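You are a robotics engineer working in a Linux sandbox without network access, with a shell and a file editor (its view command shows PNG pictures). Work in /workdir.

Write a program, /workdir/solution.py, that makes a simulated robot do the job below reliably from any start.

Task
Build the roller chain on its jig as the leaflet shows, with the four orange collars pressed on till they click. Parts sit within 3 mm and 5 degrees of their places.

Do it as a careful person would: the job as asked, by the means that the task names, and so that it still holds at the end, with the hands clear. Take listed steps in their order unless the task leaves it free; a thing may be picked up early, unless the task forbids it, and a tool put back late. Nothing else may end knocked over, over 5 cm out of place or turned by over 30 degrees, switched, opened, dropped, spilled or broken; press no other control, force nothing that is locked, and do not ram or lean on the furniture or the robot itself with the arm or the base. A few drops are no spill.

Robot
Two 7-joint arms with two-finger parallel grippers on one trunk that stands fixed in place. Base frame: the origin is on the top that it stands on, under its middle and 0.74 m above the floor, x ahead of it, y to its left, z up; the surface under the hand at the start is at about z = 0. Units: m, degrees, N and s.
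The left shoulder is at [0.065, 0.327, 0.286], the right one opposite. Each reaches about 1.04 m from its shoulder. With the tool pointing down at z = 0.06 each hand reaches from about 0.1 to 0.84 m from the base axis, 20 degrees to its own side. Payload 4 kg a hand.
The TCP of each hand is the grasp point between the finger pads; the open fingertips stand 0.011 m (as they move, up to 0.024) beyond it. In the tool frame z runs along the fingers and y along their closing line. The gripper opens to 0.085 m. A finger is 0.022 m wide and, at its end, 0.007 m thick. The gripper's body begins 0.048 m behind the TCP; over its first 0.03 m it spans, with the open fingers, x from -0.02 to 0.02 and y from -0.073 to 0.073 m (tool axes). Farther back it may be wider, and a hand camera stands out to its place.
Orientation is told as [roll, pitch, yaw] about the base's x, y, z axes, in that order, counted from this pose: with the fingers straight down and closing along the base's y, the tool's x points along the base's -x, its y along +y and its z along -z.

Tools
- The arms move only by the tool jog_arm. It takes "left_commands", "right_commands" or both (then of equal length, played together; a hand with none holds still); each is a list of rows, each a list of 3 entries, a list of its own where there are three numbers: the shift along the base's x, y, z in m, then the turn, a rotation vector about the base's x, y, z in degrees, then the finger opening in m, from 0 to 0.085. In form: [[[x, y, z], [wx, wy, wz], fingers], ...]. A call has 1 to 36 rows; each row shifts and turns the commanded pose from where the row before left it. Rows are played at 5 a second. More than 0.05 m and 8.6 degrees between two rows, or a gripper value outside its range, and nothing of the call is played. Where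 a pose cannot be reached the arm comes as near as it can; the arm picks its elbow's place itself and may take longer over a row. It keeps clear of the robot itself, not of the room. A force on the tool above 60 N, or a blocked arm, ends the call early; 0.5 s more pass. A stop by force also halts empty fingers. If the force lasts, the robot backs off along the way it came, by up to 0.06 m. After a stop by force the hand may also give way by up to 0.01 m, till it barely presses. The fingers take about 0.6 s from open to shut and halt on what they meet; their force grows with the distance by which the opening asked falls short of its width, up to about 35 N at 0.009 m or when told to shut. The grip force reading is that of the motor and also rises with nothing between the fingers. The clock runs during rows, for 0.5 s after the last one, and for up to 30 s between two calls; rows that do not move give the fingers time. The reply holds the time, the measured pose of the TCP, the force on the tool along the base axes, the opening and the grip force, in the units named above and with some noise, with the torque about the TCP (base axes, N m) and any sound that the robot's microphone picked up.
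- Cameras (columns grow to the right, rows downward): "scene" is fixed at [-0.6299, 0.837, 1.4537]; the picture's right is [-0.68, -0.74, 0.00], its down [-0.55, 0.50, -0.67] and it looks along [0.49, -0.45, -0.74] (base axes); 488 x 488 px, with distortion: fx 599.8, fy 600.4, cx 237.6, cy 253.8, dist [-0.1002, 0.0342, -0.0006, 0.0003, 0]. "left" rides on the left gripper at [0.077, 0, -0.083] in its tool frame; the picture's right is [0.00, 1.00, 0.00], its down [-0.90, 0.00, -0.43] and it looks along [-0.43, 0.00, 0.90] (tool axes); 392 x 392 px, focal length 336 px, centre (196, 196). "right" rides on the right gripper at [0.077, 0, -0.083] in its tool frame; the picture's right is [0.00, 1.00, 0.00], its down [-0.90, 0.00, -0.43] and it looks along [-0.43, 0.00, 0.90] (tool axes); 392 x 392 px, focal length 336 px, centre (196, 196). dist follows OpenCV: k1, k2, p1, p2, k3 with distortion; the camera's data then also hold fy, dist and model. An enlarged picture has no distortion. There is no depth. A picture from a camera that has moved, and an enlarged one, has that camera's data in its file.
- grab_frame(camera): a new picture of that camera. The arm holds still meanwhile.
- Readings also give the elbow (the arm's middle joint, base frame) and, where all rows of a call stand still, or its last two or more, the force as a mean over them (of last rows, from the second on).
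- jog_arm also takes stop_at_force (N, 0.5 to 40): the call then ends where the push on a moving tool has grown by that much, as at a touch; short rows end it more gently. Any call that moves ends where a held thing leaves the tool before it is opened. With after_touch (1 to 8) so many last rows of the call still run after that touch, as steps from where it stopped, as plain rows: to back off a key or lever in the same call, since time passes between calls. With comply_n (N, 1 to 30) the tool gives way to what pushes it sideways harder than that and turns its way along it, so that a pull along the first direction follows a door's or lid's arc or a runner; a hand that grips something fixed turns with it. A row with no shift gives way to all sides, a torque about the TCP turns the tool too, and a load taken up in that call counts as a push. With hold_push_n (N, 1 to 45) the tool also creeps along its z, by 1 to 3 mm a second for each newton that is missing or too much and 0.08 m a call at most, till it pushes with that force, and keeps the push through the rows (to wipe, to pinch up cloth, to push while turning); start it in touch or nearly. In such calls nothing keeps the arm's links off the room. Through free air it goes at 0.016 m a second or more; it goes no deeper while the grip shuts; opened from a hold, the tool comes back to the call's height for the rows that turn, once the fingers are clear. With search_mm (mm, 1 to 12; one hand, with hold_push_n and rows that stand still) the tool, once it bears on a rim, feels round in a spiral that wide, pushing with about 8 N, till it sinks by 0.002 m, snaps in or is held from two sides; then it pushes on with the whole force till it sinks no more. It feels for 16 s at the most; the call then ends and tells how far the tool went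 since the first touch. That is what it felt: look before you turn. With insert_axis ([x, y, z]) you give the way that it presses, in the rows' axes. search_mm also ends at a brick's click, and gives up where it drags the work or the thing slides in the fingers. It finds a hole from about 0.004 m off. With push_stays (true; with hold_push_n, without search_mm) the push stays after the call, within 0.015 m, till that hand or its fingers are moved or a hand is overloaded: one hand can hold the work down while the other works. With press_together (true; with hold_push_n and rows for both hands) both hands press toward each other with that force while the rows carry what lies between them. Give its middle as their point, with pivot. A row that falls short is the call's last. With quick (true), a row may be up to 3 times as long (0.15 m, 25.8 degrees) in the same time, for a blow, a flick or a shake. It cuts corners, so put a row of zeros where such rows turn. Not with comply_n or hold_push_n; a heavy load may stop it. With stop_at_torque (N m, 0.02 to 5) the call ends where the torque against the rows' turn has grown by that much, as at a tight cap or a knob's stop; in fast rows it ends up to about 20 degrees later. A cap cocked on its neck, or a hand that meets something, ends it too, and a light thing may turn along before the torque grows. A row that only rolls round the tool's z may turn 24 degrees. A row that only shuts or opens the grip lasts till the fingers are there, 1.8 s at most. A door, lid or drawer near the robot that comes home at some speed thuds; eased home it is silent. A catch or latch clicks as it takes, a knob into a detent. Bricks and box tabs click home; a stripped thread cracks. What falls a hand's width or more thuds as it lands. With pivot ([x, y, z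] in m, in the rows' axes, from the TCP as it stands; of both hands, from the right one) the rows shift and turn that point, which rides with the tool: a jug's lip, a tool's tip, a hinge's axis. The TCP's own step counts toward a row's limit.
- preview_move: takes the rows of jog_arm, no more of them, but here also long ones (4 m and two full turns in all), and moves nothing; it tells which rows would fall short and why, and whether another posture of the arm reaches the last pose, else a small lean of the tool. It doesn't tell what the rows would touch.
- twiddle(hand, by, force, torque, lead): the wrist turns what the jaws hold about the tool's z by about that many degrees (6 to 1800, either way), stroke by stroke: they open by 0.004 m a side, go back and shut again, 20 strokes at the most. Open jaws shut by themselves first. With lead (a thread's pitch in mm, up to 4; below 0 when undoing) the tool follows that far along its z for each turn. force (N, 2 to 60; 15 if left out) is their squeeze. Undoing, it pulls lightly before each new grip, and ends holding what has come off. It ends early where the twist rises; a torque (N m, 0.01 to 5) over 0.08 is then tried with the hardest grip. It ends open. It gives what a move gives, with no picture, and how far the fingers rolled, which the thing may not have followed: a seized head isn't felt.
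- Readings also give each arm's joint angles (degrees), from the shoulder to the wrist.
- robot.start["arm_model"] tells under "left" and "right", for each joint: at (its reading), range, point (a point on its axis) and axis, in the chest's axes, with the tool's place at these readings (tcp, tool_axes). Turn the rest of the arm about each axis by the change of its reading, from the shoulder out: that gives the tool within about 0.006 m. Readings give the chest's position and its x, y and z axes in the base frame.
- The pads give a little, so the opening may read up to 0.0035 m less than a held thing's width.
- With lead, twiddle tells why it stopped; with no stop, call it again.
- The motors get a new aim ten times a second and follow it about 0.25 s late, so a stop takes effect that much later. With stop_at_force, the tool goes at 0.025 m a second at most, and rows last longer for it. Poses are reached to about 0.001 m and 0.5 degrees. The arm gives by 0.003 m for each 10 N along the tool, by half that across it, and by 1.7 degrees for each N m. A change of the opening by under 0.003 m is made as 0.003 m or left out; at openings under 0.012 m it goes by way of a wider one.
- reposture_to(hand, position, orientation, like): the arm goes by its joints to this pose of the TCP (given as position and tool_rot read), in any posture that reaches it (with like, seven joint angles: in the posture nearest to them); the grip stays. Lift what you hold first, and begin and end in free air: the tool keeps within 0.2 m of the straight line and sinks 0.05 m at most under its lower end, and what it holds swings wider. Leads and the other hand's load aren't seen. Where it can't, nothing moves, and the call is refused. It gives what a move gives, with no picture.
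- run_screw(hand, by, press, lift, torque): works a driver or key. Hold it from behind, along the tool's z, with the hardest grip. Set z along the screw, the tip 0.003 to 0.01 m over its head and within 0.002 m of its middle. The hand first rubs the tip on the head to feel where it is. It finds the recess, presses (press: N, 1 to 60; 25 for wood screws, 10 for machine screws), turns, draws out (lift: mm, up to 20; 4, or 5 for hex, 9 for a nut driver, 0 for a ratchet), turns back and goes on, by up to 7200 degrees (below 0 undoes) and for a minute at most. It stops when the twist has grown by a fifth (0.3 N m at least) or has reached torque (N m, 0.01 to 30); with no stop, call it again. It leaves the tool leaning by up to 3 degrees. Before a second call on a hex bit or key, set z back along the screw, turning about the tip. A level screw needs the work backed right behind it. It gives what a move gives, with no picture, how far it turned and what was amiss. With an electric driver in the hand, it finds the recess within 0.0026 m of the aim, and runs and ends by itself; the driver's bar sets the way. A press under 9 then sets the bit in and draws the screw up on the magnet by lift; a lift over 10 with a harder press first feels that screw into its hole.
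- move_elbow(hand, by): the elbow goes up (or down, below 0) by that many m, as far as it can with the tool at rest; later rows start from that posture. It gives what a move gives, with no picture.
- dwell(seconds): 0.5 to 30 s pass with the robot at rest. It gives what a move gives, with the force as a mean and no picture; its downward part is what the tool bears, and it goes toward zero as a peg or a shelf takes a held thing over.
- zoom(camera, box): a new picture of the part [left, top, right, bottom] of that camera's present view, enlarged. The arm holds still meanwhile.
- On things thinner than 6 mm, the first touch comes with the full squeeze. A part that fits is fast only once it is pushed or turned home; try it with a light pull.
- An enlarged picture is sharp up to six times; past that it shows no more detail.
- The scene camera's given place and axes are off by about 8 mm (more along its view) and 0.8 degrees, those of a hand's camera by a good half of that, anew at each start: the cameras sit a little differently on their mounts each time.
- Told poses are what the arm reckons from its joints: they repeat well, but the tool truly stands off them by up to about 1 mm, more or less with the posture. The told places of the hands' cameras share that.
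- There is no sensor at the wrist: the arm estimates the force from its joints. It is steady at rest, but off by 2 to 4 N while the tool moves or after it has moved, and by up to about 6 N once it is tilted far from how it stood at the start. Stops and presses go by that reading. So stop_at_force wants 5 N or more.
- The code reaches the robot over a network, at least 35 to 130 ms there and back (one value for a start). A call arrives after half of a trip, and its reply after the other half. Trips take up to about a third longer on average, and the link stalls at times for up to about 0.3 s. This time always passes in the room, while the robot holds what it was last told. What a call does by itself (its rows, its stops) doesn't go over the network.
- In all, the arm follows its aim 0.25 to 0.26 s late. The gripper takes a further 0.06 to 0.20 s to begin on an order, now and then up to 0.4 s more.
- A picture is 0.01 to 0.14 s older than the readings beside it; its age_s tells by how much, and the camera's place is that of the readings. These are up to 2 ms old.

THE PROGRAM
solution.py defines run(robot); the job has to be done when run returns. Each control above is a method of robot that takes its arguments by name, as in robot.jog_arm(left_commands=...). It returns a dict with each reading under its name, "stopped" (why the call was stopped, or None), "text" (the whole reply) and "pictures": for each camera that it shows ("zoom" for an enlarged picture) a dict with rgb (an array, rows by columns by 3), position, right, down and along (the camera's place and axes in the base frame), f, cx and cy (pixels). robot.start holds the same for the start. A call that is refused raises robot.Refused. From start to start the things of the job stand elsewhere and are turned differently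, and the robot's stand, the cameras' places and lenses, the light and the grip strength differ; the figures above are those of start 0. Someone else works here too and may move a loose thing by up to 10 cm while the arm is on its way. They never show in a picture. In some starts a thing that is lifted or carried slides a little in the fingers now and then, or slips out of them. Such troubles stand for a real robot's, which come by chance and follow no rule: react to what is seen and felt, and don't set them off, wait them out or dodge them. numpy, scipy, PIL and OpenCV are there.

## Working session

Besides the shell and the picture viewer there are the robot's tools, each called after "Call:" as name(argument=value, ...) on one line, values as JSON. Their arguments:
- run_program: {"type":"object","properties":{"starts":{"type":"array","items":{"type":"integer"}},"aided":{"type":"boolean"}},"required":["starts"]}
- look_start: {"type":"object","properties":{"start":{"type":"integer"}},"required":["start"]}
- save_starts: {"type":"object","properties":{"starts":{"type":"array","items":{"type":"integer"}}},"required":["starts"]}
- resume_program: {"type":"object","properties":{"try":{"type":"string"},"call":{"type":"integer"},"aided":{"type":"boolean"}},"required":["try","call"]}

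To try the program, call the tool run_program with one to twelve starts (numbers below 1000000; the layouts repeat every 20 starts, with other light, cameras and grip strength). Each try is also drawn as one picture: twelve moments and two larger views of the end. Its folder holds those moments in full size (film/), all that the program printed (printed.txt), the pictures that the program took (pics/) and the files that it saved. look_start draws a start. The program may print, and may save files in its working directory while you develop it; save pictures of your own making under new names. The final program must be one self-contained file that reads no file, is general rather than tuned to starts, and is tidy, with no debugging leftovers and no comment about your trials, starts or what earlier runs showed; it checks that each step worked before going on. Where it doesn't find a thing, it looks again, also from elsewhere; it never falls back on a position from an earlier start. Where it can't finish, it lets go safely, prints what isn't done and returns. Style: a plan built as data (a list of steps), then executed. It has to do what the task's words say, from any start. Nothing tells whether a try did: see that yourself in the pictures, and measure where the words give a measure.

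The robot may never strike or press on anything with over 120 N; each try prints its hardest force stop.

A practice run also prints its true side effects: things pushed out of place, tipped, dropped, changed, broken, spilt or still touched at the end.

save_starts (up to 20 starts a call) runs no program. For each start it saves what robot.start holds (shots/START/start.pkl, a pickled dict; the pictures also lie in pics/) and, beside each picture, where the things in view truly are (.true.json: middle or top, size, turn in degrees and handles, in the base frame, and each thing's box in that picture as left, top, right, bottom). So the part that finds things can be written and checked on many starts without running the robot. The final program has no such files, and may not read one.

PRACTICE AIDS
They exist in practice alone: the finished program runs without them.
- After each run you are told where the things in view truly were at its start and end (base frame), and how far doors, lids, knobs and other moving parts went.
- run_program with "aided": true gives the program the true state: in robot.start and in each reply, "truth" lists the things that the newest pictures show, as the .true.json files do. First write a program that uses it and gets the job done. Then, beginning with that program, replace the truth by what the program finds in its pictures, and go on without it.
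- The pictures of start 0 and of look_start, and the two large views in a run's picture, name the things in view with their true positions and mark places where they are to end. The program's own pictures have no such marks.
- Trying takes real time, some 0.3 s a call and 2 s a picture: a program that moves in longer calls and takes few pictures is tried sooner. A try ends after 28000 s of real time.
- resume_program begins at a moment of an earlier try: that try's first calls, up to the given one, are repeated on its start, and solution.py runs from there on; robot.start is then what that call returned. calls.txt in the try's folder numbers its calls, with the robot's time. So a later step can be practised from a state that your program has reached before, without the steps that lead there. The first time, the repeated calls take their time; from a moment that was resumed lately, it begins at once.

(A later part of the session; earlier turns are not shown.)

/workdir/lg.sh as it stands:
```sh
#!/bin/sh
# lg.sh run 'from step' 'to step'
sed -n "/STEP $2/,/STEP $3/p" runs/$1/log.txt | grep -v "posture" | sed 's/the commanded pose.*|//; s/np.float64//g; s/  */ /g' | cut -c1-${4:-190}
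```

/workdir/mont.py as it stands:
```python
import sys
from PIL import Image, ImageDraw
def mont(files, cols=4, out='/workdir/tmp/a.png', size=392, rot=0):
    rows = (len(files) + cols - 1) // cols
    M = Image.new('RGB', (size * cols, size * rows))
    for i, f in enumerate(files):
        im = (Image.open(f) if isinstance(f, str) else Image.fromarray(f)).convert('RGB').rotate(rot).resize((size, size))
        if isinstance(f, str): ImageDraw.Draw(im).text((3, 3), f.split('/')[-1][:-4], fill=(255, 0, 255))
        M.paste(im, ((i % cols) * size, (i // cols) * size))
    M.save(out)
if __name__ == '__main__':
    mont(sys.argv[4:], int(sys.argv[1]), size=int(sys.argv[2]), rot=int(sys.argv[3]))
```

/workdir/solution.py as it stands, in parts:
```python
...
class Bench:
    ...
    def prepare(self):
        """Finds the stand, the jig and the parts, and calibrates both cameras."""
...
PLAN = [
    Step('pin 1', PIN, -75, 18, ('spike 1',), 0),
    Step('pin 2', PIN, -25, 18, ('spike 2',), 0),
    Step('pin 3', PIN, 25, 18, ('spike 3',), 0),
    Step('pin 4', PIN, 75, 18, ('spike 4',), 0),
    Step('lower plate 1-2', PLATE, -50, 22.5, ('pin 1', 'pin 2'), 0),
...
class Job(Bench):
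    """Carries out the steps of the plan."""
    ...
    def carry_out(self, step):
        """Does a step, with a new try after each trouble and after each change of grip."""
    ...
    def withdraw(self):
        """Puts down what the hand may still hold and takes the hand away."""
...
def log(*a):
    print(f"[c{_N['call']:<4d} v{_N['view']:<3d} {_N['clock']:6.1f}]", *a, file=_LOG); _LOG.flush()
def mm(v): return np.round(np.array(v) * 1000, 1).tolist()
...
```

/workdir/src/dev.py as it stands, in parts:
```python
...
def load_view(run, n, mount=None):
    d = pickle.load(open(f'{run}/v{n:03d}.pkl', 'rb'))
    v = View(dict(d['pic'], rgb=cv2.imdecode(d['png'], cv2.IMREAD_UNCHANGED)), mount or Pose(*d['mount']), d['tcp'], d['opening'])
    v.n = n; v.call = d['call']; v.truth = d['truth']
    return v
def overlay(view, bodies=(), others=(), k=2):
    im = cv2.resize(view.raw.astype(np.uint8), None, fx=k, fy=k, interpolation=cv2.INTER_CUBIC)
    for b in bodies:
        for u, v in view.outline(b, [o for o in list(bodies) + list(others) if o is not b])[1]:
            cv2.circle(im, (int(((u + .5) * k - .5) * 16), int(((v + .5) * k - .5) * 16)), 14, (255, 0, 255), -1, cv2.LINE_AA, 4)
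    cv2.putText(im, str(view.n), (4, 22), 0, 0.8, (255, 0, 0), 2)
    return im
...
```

```bash
cd /workdir && cat src/h_work.py
```

```text
# ---------------------------------------------------------------- grips

# point: on the part. width: of the part between the fingers. opening: of the fingers as they come down.
Grip = namedtuple('Grip', 'point width opening')
Grasp = namedtuple('Grasp', 'cost side part grip aim')

LEANS = sorted(range(-45, 55, 3), key=abs)
PALM_ROOM = 8 * MM
DETOUR = 80  # the cost of putting a part down and gripping it anew, in degrees of lean


def crossings(part):
    """The widths across which a part can be gripped as it lies, each with the yaws that give the same hold."""
    kind, axes = part.kind, part.pose.R.T
    if not kind.round:
        return [(width, [heading(axis) + side]) for axis, width in zip(axes, kind.widths) if abs(axis[2]) < 0.5
                for side in (90, -90)]
    if 5 <= part.pose.tilt <= 175:
        return [(kind.widths[0], [heading(axes[2]) + side]) for side in (0, 180)]
    return [(kind.widths[0], range(0, 360, 15))]


def grips(kind, width):
    """The grips across a width, the best first."""
    gaps = np.array((22, 9) if kind.round else (16, 8)) * MM
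    return [Grip(point, width, min(WIDE_OPEN, width + gap)) for point in kind.points for gap in gaps]


def low_corner(lean, opening):
    """The lowest point of the fingertips in the tool frame; their middle where the lean is slight."""
    return np.array([-PAD * np.clip(lean / 15, -1, 1), 0, fingertip(opening)])


def grip_aim(part, grip, yaw, lean):
    """Where the tool is when it grips a loose part. Near the ground it grips with the low corner of the fingertips."""
    kind, foot, point = part.kind, part.foot, part.pose(grip.point)
    on_spacer = kind is PLATE and part.upright and abs(foot - max(kind.rests)) < MM
    floor = foot + (-8 if on_spacer else 1 if kind is PLATE else 2) * MM
    if part.lying:
        floor = max(floor, point[2] - grip.width / 2 + 1.5 * MM)
    axes = Aim(point, yaw, lean).pose.R
    point = point + axes[:, 1] * ((part.middle - point) @ axes[:, 1])
    corner = axes @ low_corner(lean, grip.width)
    inward = axes[:, 2] * (fingertip(grip.width) - kind.depth) - corner
    aim = Aim(point - corner - inward * min(1, (point[2] - floor) / inward[2]), yaw, lean)
    return aim.raised(max(0, floor - height_range(fingers(aim.pose, grip.width))[0]))


def in_tool(tool, part):
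    """A part in the frame of the tool that grips it; if its faces are alike, the nearer one counts as its top."""
    held = Part(part.kind, tool.inverse() * part.pose)
    return held.reversed() if not held.kind.round and held.pose.R[2, 2] > 0 else held


def lean_cost(aim):
    return max(aim.lean, -1.3 * aim.lean) / 2 + 2 * abs(aim.roll)


def resting(held, width):
    """The lean at which a held part is best put down, the nearer to upright the better, with its cost."""
    kind = held.kind
    slant = math.degrees(math.atan2(min(kind.widths[:2]), kind.height))

    def cost(aim):
        part = Part(kind, aim.pose * held.pose)
        if height_range(palm(aim.pose))[0] - min(part.foot, height_range(fingers(aim.pose, width))[0]) < PALM_ROOM:
            return math.inf
        costs = []
        for tilt in kind.tilts:
            cosine = min(1, abs(part.pose.R[2] @ turn('x', tilt)[2]))
            off = part.pose.tilt - tilt if kind.round else math.degrees(math.acos(cosine))
            toppling = 90 - slant if tilt % 180 else slant
            costs.append(tilt * 1.2 + 100 * (off / toppling) ** 2)
        return min(costs) + lean_cost(aim)

    return min((cost(Aim(np.zeros(3), 0, lean)), lean) for lean in range(-54, 55, 2))


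# ---------------------------------------------------------------- the job

TRIES = 12
ON_TABLE = spread((10, 10, 10), (0.1, 0.1, 10))
TOPPLED = spread((10, 10, 1), (3, 3, 10))
ON_JIG = spread((2, 2, 0.3), (0.3, 0.3, 2))
JUST_PUT = spread((2, 2, 3), (3, 3, 3))


class Job(Bench):
    """Carries out the steps of the plan."""

    def __init__(self, robot):
        super().__init__(robot)
        self.grip = None
        self.tried = []
        self.prospects = {}
        self.insertions = 0
        self.offered = False

    # ---- choosing

    def seat(self, step):
        """The pose of the step's part when it is home, from where its supports were last seen."""
        tops = [self.built[name].pose(self.built[name].kind.height * UP) for name in step.supports]
        yaw = heading(tops[1] - tops[0]) if len(tops) == 2 else self.jig.yaw
        return Pose((*np.mean(tops, axis=0)[:2], step.height * MM), turn('z', yaw))

    def entry(self, step):
        """How far above its seat the step's part first meets its supports."""
        return max(height_range(self.built[name])[1] for name in step.supports) - step.height * MM

    def grounded(self, aim):
        """Whether the palm would come too near to the table, or to the flat things on it."""
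        body = palm(aim.pose)
        points = body.pose(body.shape.skin)
        points = points[points[:, 2] < 0.025]
        return len(points) > 0 and (points[:, 2].min() < PALM_ROOM or self.ground.room(points).min() < 2 * CELL)

    def easiest(self, side, aims, opening, others, rise):
        """Of the aims, the one that costs least to come down to from so much higher, with its cost."""
        costs = [lean_cost(aim) + strain(side, aim) + strain(side, aim.raised(rise)) / 2
                 + 0.01 * abs(wrap(aim.yaw - self.arms[side].aim.yaw)) for aim in aims]
        best = math.inf, None
        for cost, aim in sorted(zip(costs, aims), key=lambda item: item[0]):
            if cost >= best[0]:
                break
            if not self.grounded(aim):
                near = [other for other in others if apart(other.pose.t, aim.position) < 0.2]
                hands = [hand(aim.raised(z).pose, opening) for z in (0, rise / 2)]
                room = min(min(clearance(body, near), clearance(body, self.stand) - 0.006) for body in hands)
                if room > 0.3 * MM:
                    best = min(best, (cost + max(0, 6 - room / MM), aim), key=lambda item: item[0])
        return best

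    def seating(self, side, step, held, width):
        """The best tool pose at which a part that is held in that way is home, with its cost."""
        spins = range(0, 360, 15) if step.kind.round else (0, 180)
        aims = [Aim.of(self.seat(step) * Pose(R=turn('z', spin)) * held.pose.inverse()) for spin in spins]
        aims = [aim.raised(max(0, JIG_TOP + MM - height_range(fingers(aim.pose, width))[0])) for aim in aims
                if abs(aim.lean) < (26 if step.push else 55) and abs(aim.roll) < 25]
        others = [*self.built.values(), *(part for part in self.loose if part.kind is not step.kind)]
        return self.easiest(side, aims, min(WIDE_OPEN, width + 0.012), others, self.entry(step) + 0.02)

    def prospect(self, side, step, held, width):
        """What it costs to go on with a part that is held in that way: to its seat, or else to the table."""
        telltales = np.array([[0, 0, 0], [0, 0, 0.05], [0 if held.kind.round else 0.05, 0, 0]])
        key = side, width, *np.round(held.pose(telltales) / MM).ravel()
        if key not in self.prospects:
            cost = self.seating(side, step, held, width)[0]
            self.prospects[key] = cost if cost < math.inf else DETOUR + resting(held, width)[0]
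        return self.prospects[key]

    def has_failed(self, side, place, opening, yaw):
        """Whether much the same grip was tried before in this step."""
        return any(grasp.side == side and grasp.grip.opening == opening and abs(wrap(grasp.aim.yaw - yaw)) < 20
                   and apart(grasp.part.pose(grasp.grip.point), place) < 0.006 for grasp in self.tried)

    def best_grasp(self, step, parts, obstacles, bound=math.inf):
        """The part, arm and grip that suit both the place where the part lies and its seat."""
        best = Grasp(bound, None, None, None, None)
        for lean, side, part in itertools.product(LEANS, self.arms, parts):
            others = [other for other in obstacles if other is not part]
            for width, yaws in crossings(part):
                cost = 3 * (side != self.arm.side) + 8 * max(0, -OUTWARD[side] * part.pose.t[1]) + 20 * (width > 0.05)
                for rank, grip in enumerate(grips(part.kind, width)):
                    if cost + 4 * rank + abs(lean) >= best.cost:
                        break
                    aim = grip_aim(part, grip, yaws[0], lean)
                    total = cost + 4 * rank + self.prospect(side, step, in_tool(aim.pose, part), width)
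                    if total + lean_cost(aim) >= best.cost:
                        continue
                    aims = [grip_aim(part, grip, yaw, lean) for yaw in yaws
                            if not self.has_failed(side, part.pose(grip.point), grip.opening, yaw)]
                    picking, aim = self.easiest(side, aims, grip.opening, others, 0.06)
                    if total + picking < best.cost:
                        best = Grasp(total + picking, side, part, grip, aim)
        return best

    def choose(self, step):
        """The grasp for a step. Parts that have fallen on the jig or beside it are taken first."""
        parts = [part for part in self.loose if part.kind is step.kind]
        strays = [part for part in parts if self.from_jig(part.middle) < 0.02]
        self.prospects = {}
        for candidates, obstacles in ((strays, self.loose), (parts, self.loose), (parts, [])):
            grasp = self.best_grasp(step, candidates, obstacles + self.fixed)
            if grasp.part:
                return grasp
        raise Trouble(f'no {step.kind.name} is known that an arm can take')

    def clearing(self, step):
        """The tool pose at which to put the held part down on the bare table, so that it is easy to take again."""
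        side, obstacles = self.arm.side, self.loose + self.fixed
        lean = resting(self.held, self.grip.width)[1]
        aims = [self.above(Aim(-UP, yaw, lean), 0.5 * MM) for yaw in range(0, 360, 30)]
        aims = [aim.shifted(self.load(aim.pose)[0].middle * (-1, -1, 0)) for aim in aims]
        options = []
        for spot, aim in itertools.product(self.ground.spots(0.04), aims):
            cost, aim = self.easiest(side, [aim.shifted(spot)], self.grip.opening, obstacles, 0.08)
            if aim and clearance(*self.load(aim.pose), obstacles) > 0.025:
                crowding = 150 * max(0, 0.08 - self.ground.room(spot[None])[0])
                options.append((cost + crowding + 10 * apart(spot, self.arm.aim.position), aim))
        if not options:
            raise Trouble(f'there is no room to put the {step.kind.name} down')
        options.sort(key=lambda option: option[0])
        self.prospects, best = {}, (math.inf, options[0][1])
        for cost, aim in options[:60]:
            grasp = self.best_grasp(step, self.load(aim.pose), obstacles, best[0] - cost)
            if grasp.part:
                best = cost + grasp.cost, aim
        log('  clearing', round(best[0], 1), best[1], len(options), 'tilt', round(self.load(best[1].pose)[0].pose.tilt), round(time.process_time()))  #dev
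        return best[1]

    # ---- measuring

    def pinpoint(self, part):
        """Measures a loose part from close by; one that does not show is struck off the list."""
        kind, view = part.kind, self.arm.look_at([part], 0.008)
        self.loose.remove(part)
        if part.upright:
            rests = [part.foot, *(z for z in kind.rests if abs(z - part.foot) > MM)]
            poses = [Pose((*part.pose.t[:2], z), turn('z', part.pose.yaw)) for z in rests]
            fit = locate([view], part.shape, poses, 0.008, ON_TABLE)
            part, rest = Part(kind, fit.pose), min(rests, key=lambda z: abs(z - fit.pose.t[2]))
            log('   pinpoint', mm(fit.pose.t), round(fit.pose.yaw, 1), round(fit.score, 2), truth_of(part))  #dev
            if abs(rest - part.foot) < 4 * MM:
                part = set_down(view, part, rest)
        else:
            poses = [part.turned(turn('z', angle)).pose for angle in (0, -6, 6)]
            fit = locate([view], part.shape, poses, 0.008, TOPPLED, self.known)
            part = Part(kind, fit.pose)
            log('   pinpoint', mm(part.middle), 'tilt', round(fit.pose.tilt), round(fit.score, 2), truth_of(part))  #dev
        if fit.score < 0.42 or not shows(view, part.marks[:1]):
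            raise Trouble(f'the {kind.name} is not where it was')
        self.loose.append(part)
        return part

    def holds(self):
        return self.held is not None and -4.5 * MM < self.arm.read('opening') - self.grip.width < 8 * MM

    def check_grip(self):
        if not self.holds():
            raise Trouble(f'the fingers do not hold the {self.held.kind.name}')

    def measure_held(self):
        """Measures how the held part sits in the fingers."""
        self.check_grip()
        kind = self.held.kind
        for margin in (0.01, 0.035):
            view = self.arm.look_at(self.load(self.arm.measured.pose), margin)
            fit = locate_held(view, *self.load(view.tool), self.grip.point)
            new = view.tool.inverse() * fit.pose  #dev
            log('   held', round(fit.score, 2), fit.count, 'moved', mm(new(self.grip.point) - self.held.pose(self.grip.point)), Rotation.from_matrix(new.R @ self.held.pose.R.T).as_rotvec(degrees=True).round(1), truth_of(Part(kind, fit.pose)))  #dev
            if fit.score > 0.45:
                self.held = Part(kind, view.tool.inverse() * fit.pose)
                return
        raise Trouble(f'the {kind.name} does not show in the fingers')

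    def measure_supports(self, step):
        """Measures anew what the step's part goes onto, where that shows clearly."""
        view = self.arm.look_at([self.built[name] for name in step.supports], 0.005)
        for name in step.supports:
            part = self.built[name]
            others = [other for other in self.built.values() if other is not part] + self.load(view.tool)
            fit = locate([view], part.shape, [part.pose], 0.003, ON_JIG, others)
            log('   support', name, round(fit.score, 2), fit.count, mm(self.jig.inverse()(fit.pose(part.kind.height * UP))), round(fit.pose.tilt, 1))  #dev
            if fit.score > 0.4:
                self.built[name] = Part(part.kind, fit.pose)

    def is_home(self, step):
        """Whether the step's part shows in its seat."""
        seat = self.seat(step)
        part = Part(step.kind, seat)
        view = self.arm.look_at([part], 0.006)
        poses = [seat.shifted(z * MM * UP) for z in (0, 3, 6)]
        fit = locate([view], part.shape, poses, 0.004, JUST_PUT, self.built.values())
        off = fit.pose(part.shape.middle) - part.middle
        log('   inspect', round(fit.score, 2), fit.count, mm(off), round(fit.pose.tilt, 1), round(wrap(fit.pose.yaw - seat.yaw), 1), truth_of(part))  #dev
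        return fit.score > 0.4 and np.linalg.norm(off) < 2.5 * MM and fit.pose.tilt < 4

    # ---- handling

    def fetch(self, step):
        """Picks up a part for the step."""
        self.search(step.kind)
        _, side, part, grip, planned = grasp = self.choose(step)
        log('  grasp', round(grasp.cost, 1), side, planned, 'tilt', round(part.pose.tilt), mm(grip.point), mm(grip.width), mm(grip.opening), round(time.process_time()))  #dev
        self.use(side)
        self.tried.append(grasp)
        self.grip, self.insertions, arm = grip, 0, self.arm
        arm.grip = grip.opening

        def aim_at(part):
            turns = [wrap(yaw - planned.yaw) for _, yaws in crossings(part) for yaw in yaws]
            change = min((angle for angle in turns if abs(angle) < 20), key=abs, default=0)
            return grip_aim(part, grip, planned.yaw + change, planned.lean)

        self.travel(self.above(planned, self.ceiling))
        part = self.pinpoint(part)
        arm.go(self.above(aim_at(part), height_range(part)[1] + 0.018), step=0.015)
        part = self.pinpoint(part)
        aim = aim_at(part)
        descent = arm.path([aim.at_height(arm.aim.position[2] - 0.006), aim], 0.004)
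        stopped = arm.follow(descent, stop_at_force=10)['stopped']
        if arm.miss(aim) > 3 * MM:
            if stopped:
                raise Trouble(f'the fingers met something beside the {step.kind.name}')
            raise Unreached(f'the {side} arm does not reach the {step.kind.name}')
        self.loose.remove(part)
        self.held = in_tool(arm.measured.pose, part)
        log('   at', mm(arm.measured.position - aim.position), stopped)  #dev
        arm.set_grip(0)
        log('   gripped', mm(arm.read('opening')), arm.read('grasp_force'), arm.read('contact_force'))  #dev
        self.check_grip()
        self.tried = []
        arm.go(aim.raised(0.004), aim.raised(0.028), step=0.006)

    def insert(self, step, aim):
        """Brings the held part home, with the tool turned much as in the aim."""
        arm, entry = self.arm, self.entry(step)
        spin = (self.seat(step).inverse() * aim.pose * self.held.pose).yaw

        def home():
            return Aim.of(self.seat(step) * Pose(R=turn('z', spin)) * self.held.pose.inverse())

        self.offered = False
        self.insertions += 1
        self.travel(self.vantage(aim, [self.built[name] for name in step.supports]))
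        self.measure_held()
        self.measure_supports(step)
        arm.go(self.above(home(), self.ceiling), home().raised(entry + 0.009), step=0.012)
        self.measure_held()
        aim = home()
        arm.go(aim.raised(entry + 0.004), step=0.003)
        least = max(0.3 * MM, JIG_TOP + MM - height_range(fingers(aim.pose, self.grip.width))[0])
        heights = [*np.arange(entry + 0.003, entry - 0.004, -0.001), *np.arange(entry - 0.005, 0.004, -0.003)]
        heights = [z for z in heights if z > least + 0.002] + [least + 0.002, least + 0.001, least]
        log('   start', mm(arm.measured.position - aim.position), arm.read('contact_force'))  #dev
        self.offered, arm.clicked = True, False
        if step.push:
            self.press(aim, entry + 0.003, step.push)
        else:
            arm.follow([aim.raised(z) for z in heights], stop_at_force=9)
        left = arm.measured.position[2] - aim.position[2]
        log('   end', mm(arm.measured.position - aim.position), arm.read('contact_force'), arm.read('moment'), mm(arm.read('opening')), arm.clicked)  #dev
        if not arm.clicked and left > min(6 * MM, max(entry / 2, entry - 3 * MM)):
            raise Trouble(f'the {step.kind.name} did not go home')

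    def press(self, aim, height, force):
        """Goes down toward the aim from that height over it until the tool pushes with the force, then eases off."""
        arm = self.arm
        if not arm.follow([aim.raised(z) for z in np.arange(height, -0.016, -0.001)], stop_at_force=force)['stopped']:
            arm.follow(arm.path([aim.at_height(arm.measured.position[2])], 0.005))

    def press_home(self, step):
        """Presses on the step's part with the shut fingertips."""
        arm, top = self.arm, self.seat(step)(step.kind.height * UP)
        aims = [Aim(top, yaw, lean) for yaw in range(0, 360, 30) for lean in (0, 15, -15)]
        aims = [aim.shifted(-aim.pose.R @ low_corner(aim.lean, 0)) for aim in aims]
        aim = self.easiest(arm.side, aims, 0, self.known, 0.04)[1]
        if aim is None:
            raise Trouble(f'the {arm.side} arm cannot press on the {step.kind.name}')
        log('   PRESS', aim)  #dev
        arm.grip = 0
        self.travel(aim.raised(0.012))
        self.press(aim, 0.011, step.push + 8)
        log('   pressed', mm(arm.measured.position - aim.position), arm.clicked)  #dev
        arm.go(aim.raised(0.03), step=0.006, within=0.004)
        arm.set_grip(0.04)

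    def let_go(self):
        arm = self.arm
        arm.set_grip(min(WIDE_OPEN, self.grip.width + 0.012))
        self.held = None
        arm.go(arm.aim.raised(0.02), step=0.006, within=0.004)

    def put_down(self, step):
        """Lays the held part on the bare table, as nearly upright as the hand can turn it; returns it as laid."""
        with self.noting_trouble(step.name):
            self.measure_held()
        if not self.held:
            raise Trouble(f'the {step.kind.name} has left the fingers')
        arm, aim = self.arm, self.clearing(step)
        self.offered = False
        self.travel(self.above(aim, self.ceiling))
        arm.go(aim.raised(0.015), step=0.012)
        arm.follow(arm.path([aim], 0.002), stop_at_force=8)
        part = self.load(arm.measured.pose)[0]
        log('   put', mm(arm.measured.position - aim.position), truth_of(part))  #dev
        self.let_go()
        return part

    def inspect(self, step):
        """Makes sure that the step's part is home: it has clicked if it should, and it shows in its seat."""
        part = Part(step.kind, self.seat(step))
        if step.push and not self.arm.clicked:
            self.press_home(step)
        self.travel(self.vantage(self.arm.aim, [part]))
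        if not self.is_home(step):
            self.look_down(part.middle, 0.17)
            if not self.is_home(step):
                self.offered = False
                raise Trouble(f'{step.name} is not in its seat')
        self.built[step.name] = part

    def back_off(self):
        """Takes the hand straight up; fingers that have lost their part are opened first."""
        arm = self.arm
        arm.follow([], rest=2)
        if self.held and not self.holds():
            arm.set_grip(min(WIDE_OPEN, max(self.grip.opening, arm.read('opening') + 0.006)))
            self.held = None
        super().back_off()

    def advance(self, step):
        """Takes a step as far as it goes from where it stands."""
        if not self.held and not self.offered:
            self.fetch(step)
        if self.held:
            cost, aim = self.seating(self.arm.side, step, self.held, self.grip.width)
            log('  seating', round(cost, 1), aim)  #dev
            if aim is None or self.insertions > 2:
                return self.examine(self.put_down(step))
            self.insert(step, aim)
            self.let_go()
        self.inspect(step)

    def carry_out(self, step):
        """Does a step, with a new try after each trouble and after each change of grip."""
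        log('STEP', step.name, round(time.process_time()))  #dev
        self.tried, self.offered = [], False
        for _ in range(TRIES):
            with self.noting_trouble(step.name):
                self.advance(step)
            if step.name in self.built:
                return
        raise Trouble(f'{step.name} could not be put in place')

    def withdraw(self):
        """Puts down what the hand may still hold and takes the hand away."""
        if self.held:
            with contextlib.suppress(Trouble), self.noting_trouble('putting down'):
                self.put_down(next(step for step in PLAN if step.name not in self.built))
        if self.arm:
            with contextlib.suppress(Trouble), self.noting_trouble('withdrawing'):
                self.travel(PARKS[self.arm.side])
```

```bash
cd /workdir && cat > src/z_run.py <<'EOF'


def run(robot):
    job = Job(robot)
    try:
        job.prepare()
        for step in PLAN:
            job.carry_out(step)
    except Trouble as trouble:
        print(f'giving up: {trouble}')
    job.withdraw()
    undone = [step.name for step in PLAN if step.name not in job.built]
    print('not done: ' + ', '.join(undone) if undone else 'the chain is built')
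EOF
cat > mkfinal.sh <<'EOF'
#!/bin/sh
cd /workdir && cat src/[a-y]_*.py src/z_run.py | grep -v '#dev$' > solution.py && python3 -m py_compile solution.py && awk 'length > 120 {print FILENAME": "FNR": "length}' solution.py && grep -n 'log(\|mm(\|truth' solution.py; wc -l solution.py; python3 -m pyflakes solution.py 2>/dev/null; echo built final
EOF
chmod +x mkfinal.sh && ./mkfinal.sh; ls runs; nproc; free -g
```

```text
solution.py: 573: 123
solution.py: 1233: 121
1865 solution.py
built final
013_start0
013_start19
013_start3
014_start11
015_start11
016_start11
017_start11
017_start20
018_start21
018_start23
018_start26
018_start28
018_start30
018_start33
018_start35
018_start39
019_start22
019_start24
019_start25
019_start27
020_start16
020_start17
020_start18
020_start21
020_start23
020_start26
020_start28
020_start30
020_start33
020_start39
2
               total        used        free      shared  buff/cache   available
Mem:               3           0           3           0           0           3
Swap:              0           0           0
```

```bash
cd /workdir && ./lg.sh 020_start18 'inner link 4-B' 'collar 1' 200 | head -150
```

```text
[c266 v98 601.9] STEP inner link 4-B 397
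[c266 v98 601.9] grasp 3.5 right <[379.9, -23.2, 26.9] y110.3 l0.0 r0.0> tilt 0 [0.0, 0.0, 15.0] 28.0 44.0 398
[c268 v99 605.8] pinpoint [379.2, -23.6, 0.1] 110.5 0.86 err[0.2, 0.4, 0.5] tilt 0
[c270 v100 607.5] pinpoint [379.2, -23.3, 0.1] 110.5 0.86 err[0.2, 0.7, 0.6] tilt 0
[c271 v100 611.2] at [0.6, -0.1, 0.2] None
[c272 v100 612.8] gripped 27.5 27.7 [1.0, 0.0, 3.7]
[c273 v100 614.9] seating 3.1 <[269.4, 220.0, 52.4] y-89.6 l0.0 r0.0>
[c274 v100 620.0] > jog_arm INJECTED drop | [349.3, 109.7, 127.4]
[c274 v100 620.0] RETRY inner link 4-B the right arm was stopped: INJECTED drop
[c282 v104 625.7] search inner link [([359.3, 74.7, 16.6], 1), ([362.5, 59.5, 24.1], 3), ([357.9, 91.5, 26.6], 8), ([329.4, 77.0, 17.0], 94)] 422
[c284 v105 651.9] identify [359.3, 74.7, 16.6] [((0.9), 2, [359.6, 75.4, 16.5]), ((0.9), 2, [359.6, 75.2, 16.5]), ((0.3), 86, [338.9, 75.6, 28.0])]
[c284 v105 651.9] route 4 faults 0.0 25.0 [<[325.7, 74.6, 118.4] y180.0 l0.0 r0.0>, <[370.1, -34.1, 111.9] y-60.0 l0.0 r0.0>]
[c286 v105 668.9] ELBOW <[369.8, -34.4, 111.5] y-59.7 l25.5 r0.2> [ 16. 34. -14. 110. -27. 42. 114.] [0.284, -0.273, 0.637]
[c288 v106 670.1] triangulate 0.87 [359.2, 75.3, 16.1] 0 foot 0.5 err[0.2, 0.3, 1.1] tilt 0
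[c288 v106 670.1] grasp 3.1 right <[359.2, 75.3, 25.5] y-3.6 l0.0 r0.0> tilt 0 [0.0, 0.0, 15.0] 28.0 44.0 434
[c290 v107 676.4] pinpoint [359.1, 75.6, 0.0] 176.4 0.85 err[0.1, 0.6, 0.5] tilt 0
[c292 v108 678.2] pinpoint [359.3, 75.8, -0.0] 176.5 0.85 err[0.3, 0.8, 0.4] tilt 0
[c293 v108 681.9] at [0.7, 0.1, -0.3] None
[c294 v108 683.5] gripped 27.9 27.1 [-0.6, 1.6, 1.5]
[c295 v108 685.6] seating 2.4 <[270.1, 219.0, 51.8] y-89.9 l-0.1 r-0.1>
[c297 v109 689.7] held 0.84 198 moved [-0.1, 0.2, -0.0] [-0.3 0.2 -0. ] err[0.3, -0.1, 0.3] tilt 0
[c298 v110 689.7] support pin 4 0.84 148 [75.1, -0.3, 66.0] 0.1
[c298 v110 689.7] support post B 0.9 114 [124.8, -0.1, 38.9] 0.1
[c300 v111 693.0] held 0.82 198 moved [-0.0, 0.0, 0.0] [-0. -0.1 0. ] err[-0.8, 0.0, 0.0] tilt 0
[c301 v111 695.0] start [-0.4, 0.3, 42.2] [-1.2, 1.4, -1.3]
[c302 v111 700.3] end [-0.1, -0.1, 0.6] [-0.9, 2.0, -0.4] [-0.21, -0.07, 0.19] 27.9 False
[c306 v112 705.0] inspect 0.87 217 [0.1, -0.0, 0.2] 0.3 -0.0 err[-0.2, -0.1, 0.1] tilt 0
[c306 v112 705.0] STEP upper plate 1-2 436
[c306 v112 705.0] grasp 28.2 left <[176.4, -71.4, 39.1] y109.8 l-12.0 r0.0> tilt 0 [0.0, 0.0, 2.0] 28.0 44.0 439
[c309 v113 717.9] pinpoint [174.3, -67.3, 19.1] 109.6 0.95 err[-0.7, -0.3, -0.9] tilt 0
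[c311 v114 719.8] pinpoint [174.4, -67.5, 19.5] 109.8 0.9 err[-0.6, -0.5, -0.5] tilt 0
[c312 v114 722.5] at [0.5, -0.4, 0.3] None
[c313 v114 724.0] gripped 27.9 27.7 [0.8, 0.2, 1.2]
[c314 v114 726.1] seating 16.9 <[269.4, 374.0, 77.7] y-90.1 l-12.0 r-0.1>
[c315 v114 729.6] > jog_arm INJECTED drop | [193.6, 4.5, 114.9]
[c315 v114 729.6] RETRY upper plate 1-2 the left arm was stopped: INJECTED drop
[c323 v118 736.5] search outer plate [([175.4, -65.5, 20.4], 1), ([152.3, 38.5, 17.3], 1), ([123.8, 27.7, 15.4], 2), ([169.2, -110.1, 13.1], 2)] 445
[c325 v118 747.3] ELBOW <[192.1, -35.9, 122.3] y59.8 l25.4 r0.1> [ 33. 25. -24. 126. -35. 24. 98.] [0.2112, 0.2392, 0.6681]
[c327 v119 748.4] identify [175.4, -65.5, 20.4] [((0.95), 1, [175.0, -65.5, 21.0]), ((0.95), 1, [175.0, -65.5, 21.0])]
[c329 v120 752.5] triangulate 0.96 [175.0, -65.5, 21.4] 1 foot 19.2 err[0.0, -0.5, -0.6] tilt 0
[c329 v120 752.5] grasp 27.2 left <[177.2, -70.7, 39.7] y112.6 l-18.0 r0.0> tilt 1 [0.0, 0.0, 2.0] 28.0 44.0 453
[c331 v121 761.6] pinpoint [174.9, -65.7, 19.9] 112.9 0.81 err[-0.1, -0.7, -0.1] tilt 0
[c333 v122 763.5] pinpoint [175.0, -65.7, 19.8] 112.8 0.81 err[0.0, -0.7, -0.2] tilt 0
[c334 v122 766.4] at [-0.4, 0.3, 0.1] None
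[c335 v122 767.9] gripped 27.9 28.0 [1.6, -0.6, 0.8]
[c336 v122 770.0] seating 14.6 <[270.0, 374.9, 77.0] y-90.5 l-17.8 r-0.2>
[c338 v122 778.1] ELBOW <[324.5, 374.8, 110.1] y-90.2 l-17.9 r-0.2> [ -2. 22. 33. 131. -37. 47. -26.] [0.2228, 0.343, 0.674]
[c340 v123 779.2] held 0.9 132 moved [-0.1, 0.2, 0.2] [-0.2 -0.2 0.1] err[0.2, 0.2, -0.9] tilt 1
[c341 v124 779.2] support pin 1 0.88 108 [-74.9, 0.3, 65.6] 0.4
[c341 v124 779.2] support pin 2 0.83 108 [-24.7, 0.2, 65.7] 0.2
[c343 v125 782.4] held 0.91 132 moved [-0.6, 0.0, 0.8] [-0.2 -0.3 0.1] err[-0.1, -0.6, -0.8] tilt 0
[c344 v125 784.2] start [-0.1, -0.3, 11.8] [1.7, -0.6, 1.5]
[c345 v125 787.3] end [0.4, -0.6, 0.0] [0.4, 0.3, 2.1] [0.0, -0.14, -0.05] 27.9 False
[c349 v126 792.1] inspect 0.94 114 [-0.0, -0.2, -0.6] 0.6 -0.1 err[0.3, -0.3, 0.3] tilt 0
[c349 v126 792.1] STEP upper plate 3-4 455
[c349 v126 792.1] grasp 61.4 left <[145.8, 13.9, 38.2] y110.0 l-24.0 r0.0> tilt 0 [-18.0, 0.0, 2.0] 28.0 44.0 470
[c351 v127 814.0] pinpoint [136.9, 38.0, 19.6] 109.8 0.9 err[-0.1, -0.0, -0.4] tilt 0
[c353 v128 815.9] pinpoint [136.8, 37.5, 20.1] 109.6 0.87 err[-0.2, -0.5, 0.1] tilt 0
[c354 v128 818.8] at [-0.9, 0.9, 0.8] None
[c355 v128 820.2] gripped 27.9 27.5 [-0.5, 1.2, 0.0]
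[c356 v128 822.3] seating 16.1 <[269.1, 245.4, 77.0] y90.2 l-23.7 r-0.1>
[c358 v129 825.8] held 0.81 132 moved [-0.8, 0.6, 0.2] [-0.6 0.5 0.3] err[-0.4, 0.2, -0.1] tilt 1
[c359 v130 825.8] support pin 3 0.82 108 [25.3, 0.3, 66.1] 0.1
[c359 v130 825.8] support pin 4 0.87 108 [75.3, 0.0, 66.1] 0.1
[c361 v131 828.6] held 0.75 131 moved [0.3, 0.1, -0.1] [-0.1 -0.2 0.3] err[-0.2, -0.6, 0.1] tilt 1
[c362 v131 830.4] start [-0.4, 0.3, 12.2] [-0.2, 1.5, -0.5]
[c363 v131 832.9] > jog_arm stopped in row 10 (left hand): the force on the tool changed by as much as was asked; [269.3, 244.5, 82.0]
[c363 v131 832.9] end [-0.6, -0.2, 5.2] [-1.2, 0.9, -0.7] [-0.24, -0.12, 0.06] 27.9 False
[c363 v131 832.9] RETRY upper plate 3-4 the outer plate did not go home
[c365 v131 836.0] seating 18.2 <[269.9, 244.7, 76.8] y90.6 l-24.0 r-1.1>
[c367 v132 837.5] held 0.79 132 moved [-0.5, -0.0, 0.6] [-0.1 -0.1 -0.1] err[0.0, 0.2, -0.2] tilt 1
[c368 v133 837.5] support pin 3 0.82 108 [25.0, -0.1, 66.1] 0.2
[c368 v133 837.5] support pin 4 0.88 108 [74.9, -0.2, 66.1] 0.1
[c370 v134 840.2] held 0.75 131 moved [0.4, 0.0, -0.4] [0.2 0. 0. ] err[-0.6, -0.6, -0.7] tilt 1
[c371 v134 842.0] start [0.6, 0.1, 11.8] [-0.7, 0.7, 2.1]
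[c372 v134 845.2] end [0.2, -0.1, 0.4] [2.1, -0.9, 1.0] [-0.21, 0.09, 0.1] 27.9 False
[c376 v135 849.9] inspect 0.84 80 [0.0, 5.1, -1.7] 4.9 0.1 err[-0.1, -0.0, 1.3] tilt 10
[c378 v136 856.3] inspect 0.92 76 [0.0, -0.1, -1.9] 7.0 -0.1 err[-0.1, -0.0, 1.3] tilt 10
[c378 v136 856.3] RETRY upper plate 3-4 upper plate 3-4 is not in its seat
[c385 v140 860.9] search outer plate [([253.9, 264.9, 58.5], 5), ([245.2, 398.5, 61.5], 1), ([248.8, 418.4, 34.1], 5)] 490
[c387 v141 880.0] identify [253.9, 264.9, 58.5] [((0.93), 11, [269.8, 269.7, 58.5]), ((0.91), 11, [269.7, 269.6, 59.1])]
[c389 v142 891.8] triangulate 0.93 [270.0, 270.0, 56.6] 10 foot 48.2 err[0.0, 0.0, -1.4] tilt 10
[c389 v142 891.8] grasp 24.1 left <[270.0, 265.1, 74.9] y89.9 l-18.0 r0.0> tilt 10 [0.0, 0.0, 2.0] 28.0 44.0 505
[c391 v143 905.7] pinpoint [270.0, 270.3, 57.0] tilt 10 0.92 err[0.0, 0.3, -1.0] tilt 10
[c393 v144 907.3] pinpoint [269.9, 270.3, 57.2] tilt 10 0.92 err[-0.1, 0.3, -0.8] tilt 10
[c394 v144 910.5] at [0.3, -0.1, -0.1] None
[c395 v144 912.0] gripped 27.9 28.3 [-0.3, 0.1, 1.7]
[c396 v144 914.2] seating 11.5 <[270.6, 268.0, 78.0] y89.7 l-8.3 r1.3>
[c398 v145 916.1] held 0.87 128 moved [0.6, -0.2, -0.4] [0.1 0.1 0.1] err[0.1, -1.1, -0.1] tilt 0
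[c399 v146 916.1] support pin 3 0.74 108 [25.5, -0.1, 66.2] 0.2
[c399 v146 916.1] support pin 4 0.8 108 [75.2, -0.1, 66.1] 0.1
[c401 v147 919.3] held 0.87 129 moved [-0.2, -0.0, 0.2] [ 0. -0.1 0.2] err[-0.3, -0.4, -0.2] tilt 0
[c402 v147 921.1] start [0.4, -0.2, 11.6] [-0.4, 1.4, -1.0]
[c403 v147 924.2] end [0.4, 0.3, 0.4] [-0.4, 0.8, 0.3] [-0.33, -0.14, 0.05] 27.9 False
[c407 v148 928.9] inspect 0.93 79 [-0.1, 0.8, -2.3] 10.3 0.1 err[-0.1, -0.4, 1.3] tilt 10
[c409 v149 934.8] inspect 0.93 80 [-0.2, 0.4, -2.4] 9.4 0.1 err[-0.1, -0.4, 1.3] tilt 10
[c409 v149 934.8] RETRY upper plate 3-4 upper plate 3-4 is not in its seat
[c416 v153 939.4] search outer plate [([255.2, 265.6, 58.1], 5), ([270.1, 272.4, 54.5], 7), ([245.4, 398.7, 60.2], 1), ([248.6, 413.4, 34.3], 4)] 524
[c418 v154 958.5] identify [255.2, 265.6, 58.1] [((0.91), 10, [269.7, 269.9, 58.5]), ((0.91), 10, [269.7, 269.9, 58.4])]
[c418 v154 958.5] route 5 faults 0.0 25.0 [<[238.3, 236.3, 159.9] y-120.0 l25.5 r-0.0>, <[220.0, 302.9, 161.6] y90.0 l25.5 r0.0>, <[330.6, 302.9, 161.6] y90.0 l25.5 r0.0>]
[c420 v154 973.7] ELBOW <[330.8, 302.6, 161.5] y89.9 l25.5 r-0.1> [-41. 16. -24. 129. -25. 47. 126.] [0.1422, 0.4099, 0.6912]
[c422 v155 974.8] triangulate 0.92 [269.9, 270.1, 56.6] 10 foot 47.9 err[-0.1, 0.1, -1.4] tilt 10
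[c422 v155 974.8] grasp 23.5 left <[269.9, 264.9, 74.6] y89.8 l-18.0 r0.0> tilt 10 [0.0, 0.0, 2.0] 28.0 44.0 538
[c424 v156 987.3] pinpoint [269.8, 270.4, 57.0] tilt 10 0.93 err[-0.2, 0.4, -1.0] tilt 10
[c426 v157 988.9] pinpoint [269.8, 270.4, 57.3] tilt 10 0.88 err[-0.2, 0.4, -0.7] tilt 10
[c427 v157 992.0] at [0.6, -0.1, -0.3] None
[c428 v157 993.6] gripped 27.9 27.8 [0.2, 2.6, 1.7]
[c429 v157 995.7] seating 11.6 <[271.2, 267.3, 77.5] y89.3 l-7.8 r2.4>
[c431 v158 997.6] held 0.87 125 moved [0.7, -0.5, -0.3] [0.2 0.1 0.2] err[0.2, -0.8, -0.1] tilt 1
[c432 v159 997.6] support pin 3 0.76 108 [25.4, 0.2, 66.2] 0.2
[c432 v159 997.6] support pin 4 0.83 108 [75.0, 0.2, 66.0] 0.1
[c434 v160 1000.6] held 0.87 125 moved [-0.1, -0.0, 0.1] [ 0.1 -0. 0.1] err[-0.5, -0.2, -0.6] tilt 0
[c435 v160 1002.4] start [0.3, -0.1, 11.7] [0.6, 0.7, -1.0]
[c436 v160 1005.6] end [-0.2, 0.1, 0.3] [0.8, 0.2, 0.5] [-0.11, -0.02, -0.03] 27.9 False
[c440 v161 1010.5] inspect 0.93 77 [-0.4, 0.5, -2.2] 10.4 0.2 err[0.2, -0.3, 1.3] tilt 10
[c442 v162 1017.3] inspect 0.93 82 [-0.1, 0.4, -2.6] 9.8 0.1 err[0.2, -0.3, 1.3] tilt 10
[c442 v162 1017.3] RETRY upper plate 3-4 upper plate 3-4 is not in its seat
[c449 v166 1021.8] search outer plate [([256.8, 266.5, 50.1], 2), ([245.5, 400.5, 60.8], 1)] 558
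[c451 v167 1042.3] identify [256.8, 266.5, 50.1] [((0.92), 11, [269.8, 269.8, 58.5]), ((0.91), 11, [269.8, 269.7, 58.7])]
[c451 v167 1042.3] route 5 faults 0.0 25.0 [<[240.0, 237.2, 152.1] y-120.0 l25.5 r-0.0>, <[220.0, 304.1, 154.5] y90.0 l25.5 r0.0>, <[332.0, 304.1, 154.5] y90.0 l25.5 r0.0>]
[c453 v167 1057.5] ELBOW <[331.6, 304.0, 154.6] y90.0 l25.8 r-0.2> [-40. 17. -22. 129. -25. 46. 128.] [0.1489, 0.413, 0.6891]
[c455 v168 1058.6] triangulate 0.94 [270.0, 270.0, 57.0] 10 foot 48.1 err[0.0, 0.0, -1.0] tilt 10
[c455 v168 1058.6] grasp 27.7 left <[270.1, 264.1, 75.0] y90.3 l-21.0 r0.0> tilt 10 [0.0, 0.0, 2.0] 28.0 44.0 573
[c457 v169 1072.4] pinpoint [269.9, 270.6, 57.0] tilt 11 0.9 err[-0.1, 0.6, -1.0] tilt 10
[c459 v170 1074.0] pinpoint [270.0, 270.5, 57.1] tilt 11 0.89 err[-0.0, 0.5, -0.9] tilt 10
[c460 v170 1077.4] at [0.6, 0.0, 0.1] None
[c461 v170 1078.9] gripped 27.9 27.6 [-1.3, 1.3, 2.5]
[c462 v170 1081.1] seating 10.4 <[270.9, 267.1, 78.1] y90.0 l-10.7 r0.3>
[c464 v171 1082.9] held 0.85 132 moved [0.5, -0.5, -0.6] [0.3 0.3 0.2] err[0.4, -0.2, -0.4] tilt 0
[c465 v172 1082.9] support pin 3 0.76 108 [25.5, 0.3, 66.2] 0.3
[c465 v172 1082.9] support pin 4 0.83 108 [74.9, 0.3, 66.0] 0.1
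[c467 v173 1086.0] held 0.86 129 moved [-0.1, 0.0, 0.2] [0.2 0. 0.1] err[-0.1, -0.1, -0.6] tilt 0
[c468 v173 1087.9] start [-0.0, -0.4, 11.6] [1.5, 0.4, 1.2]
[c469 v173 1091.0] end [0.1, 0.1, 0.0] [-0.2, -0.8, 0.7] [0.04, -0.15, 0.11] 27.9 False
[c473 v174 1095.7] inspect 0.89 72 [-0.2, 1.1, -1.8] 7.9 0.2 err[0.3, -0.3, 1.3] tilt 9
[c475 v175 1102.1] inspect 0.93 82 [-0.2, 0.1, -2.7] 9.2 0.1 err[0.3, -0.3, 1.3] tilt 9
[c475 v175 1102.1] RETRY upper plate 3-4 upper plate 3-4 is not in its seat
[c482 v179 1106.6] search outer plate [([271.7, 270.4, 57.0], 6), ([256.0, 266.4, 57.6], 5), ([245.0, 397.7, 61.7], 1), ([252.6, 362.6, 62.5], 3)] 591
[c484 v180 1124.6] identify [271.7, 270.4, 57.0] [((0.93), 9, [269.9, 269.7, 58.5]), ((0.93), 10, [270.0, 269.8, 57.7])]
[c484 v180 1124.6] route 6 faults 0.0 25.0 [<[254.9, 241.1, 158.8] y-120.0 l25.5 r0.0>, <[220.0, 241.1, 158.8] y-120.0 l25.5 r0.0>, <[220.0, 308.0, 160.1] y90.0 l25.5 r0.0>, <[347.1, 308.0, 160.1] y90
[c486 v181 1137.9] triangulate 0.92 [270.0, 270.0, 56.4] 9 foot 48.2 err[-0.0, -0.0, -1.6] tilt 9
[c486 v181 1137.9] grasp 31.7 left <[270.0, 264.1, 75.0] y90.4 l-24.0 r0.0> tilt 9 [0.0, 0.0, 2.0] 28.0 44.0 607
[c488 v182 1153.0] pinpoint [270.1, 270.3, 57.1] tilt 10 0.93 err[0.1, 0.3, -0.9] tilt 9
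[c490 v183 1154.6] pinpoint [270.0, 270.6, 57.2] tilt 9 0.92 err[0.0, 0.6, -0.8] tilt 9
[c491 v183 1157.7] at [0.3, -0.1, 0.7] None
[c492 v183 1159.3] gripped 27.9 27.8 [-1.0, 1.8, 1.5]
[c493 v183 1161.4] seating 11.4 <[270.5, 266.9, 79.4] y90.1 l-14.7 r-0.5>
[c495 v184 1163.3] held 0.84 130 moved [0.2, -0.2, -0.3] [ 0.5 -0.1 0.1] err[-0.2, -0.3, -0.6] tilt 0
[c496 v185 1163.3] support pin 3 0.82 102 [25.5, -0.1, 66.1] 0.2
[c496 v185 1163.3] support pin 4 0.87 108 [75.0, -0.2, 65.9] 0.1
```

```bash
cd /workdir && ./lg.sh 020_start18 'inner link A-1' 'inner link 4-B' 200 | head -80; cat off.py; python3 - <<'EOF'
from off import *
ims=[overlay(load_view('runs/020_start18',n),k=1) for n in (111,123,125,128,129,130,132,134,135,139,140,141)]
mont(ims,4,'tmp/a.png',392)
EOF
```

```text
[c228 v86 524.0] STEP inner link A-1 388
[c228 v86 524.0] grasp 20.9 left <[374.6, 199.2, 27.1] y-107.7 l-12.0 r0.0> tilt 0 [0.0, 0.0, 15.0] 28.0 44.0 391
[c231 v87 536.0] pinpoint [374.2, 196.6, -0.8] 72.3 0.85 err[0.2, -0.4, -0.3] tilt 0
[c233 v88 537.9] pinpoint [374.6, 196.3, -0.7] 72.3 0.85 err[0.6, -0.7, -0.2] tilt 0
[c234 v88 541.6] at [-0.0, -0.3, 0.1] None
[c235 v88 543.0] gripped 27.9 27.4 [-0.1, 0.2, 1.1]
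[c236 v88 545.1] seating 9.2 <[270.2, 421.1, 54.0] y-89.9 l-11.9 r-0.0>
[c238 v89 548.4] held 0.78 227 moved [-0.2, 0.0, 0.1] [-0.4 0.2 0.2] err[-0.1, -0.6, -0.3] tilt 1
[c239 v90 548.4] support post A 0.85 114 [-125.0, 0.1, 39.1] 0.2
[c239 v90 548.4] support pin 1 0.88 148 [-74.5, -0.1, 65.6] 0.3
[c241 v91 551.5] held 0.8 227 moved [-0.0, 0.0, 0.0] [ 0. -0. -0.1] err[-0.3, -0.3, -0.8] tilt 0
[c242 v91 553.5] start [-0.1, 0.2, 42.2] [-2.5, 0.1, -0.6]
[c243 v91 558.8] end [0.2, -0.5, 0.7] [-0.3, 0.1, -0.1] [0.01, -0.1, 0.23] 27.9 False
[c247 v92 563.9] inspect 0.79 276 [0.4, -0.5, -0.6] 0.2 -0.1 err[0.0, -0.3, 0.1] tilt 0
[c247 v92 563.9] STEP inner link 2-3 393
[c247 v92 563.9] grasp 29.0 right <[371.0, 76.1, 15.5] y174.7 l0.0 r0.0> tilt 0 [0.0, 0.0, 15.0] 78.0 85.0 395
[c250 v93 573.9] pinpoint [371.5, 77.6, 0.2] 84.9 0.86 err[0.5, -0.4, 0.7] tilt 0
[c252 v94 576.0] pinpoint [371.1, 77.7, 0.4] 84.9 0.84 err[0.1, -0.3, 0.8] tilt 0
[c253 v94 579.8] at [0.2, -0.3, 0.5] None
[c254 v94 581.3] gripped 77.9 27.9 [-0.5, 0.5, 6.2]
[c255 v94 583.4] seating 3.9 <[270.1, 319.2, 42.7] y179.4 l-0.1 r-0.2>
[c257 v95 587.1] held 0.73 286 moved [-0.5, 0.3, 0.7] [ 0. -0.2 -0.1] err[-0.6, 0.1, 0.3] tilt 0
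[c258 v96 587.1] support pin 2 0.83 148 [-25.0, -0.5, 65.6] 0.2
[c258 v96 587.1] support pin 3 0.83 148 [25.2, -0.3, 66.0] 0.1
[c260 v97 590.0] held 0.74 288 moved [0.0, 0.1, -0.0] [ 0.1 -0.1 0.1] err[-0.8, -0.1, -0.2] tilt 0
[c261 v97 591.9] start [0.4, 0.1, 43.2] [-1.5, 0.6, -0.1]
[c262 v97 597.2] end [0.2, -0.2, 1.0] [-0.7, 1.7, 1.6] [-0.21, -0.13, 0.15] 77.9 False
[c266 v98 601.9] inspect 0.79 257 [0.4, 0.1, 0.2] 0.2 -0.1 err[-0.4, -0.2, 0.1] tilt 0
[c266 v98 601.9] STEP inner link 4-B 397
import os
os.environ['OFFLINE']='1'
import glob
src=''.join(open(f).read() for f in sorted(glob.glob('/workdir/src/[a-y]_*.py')))+open('/workdir/src/dev.py').read()
exec(compile(src,'all','exec'),globals())
from mont import mont
```

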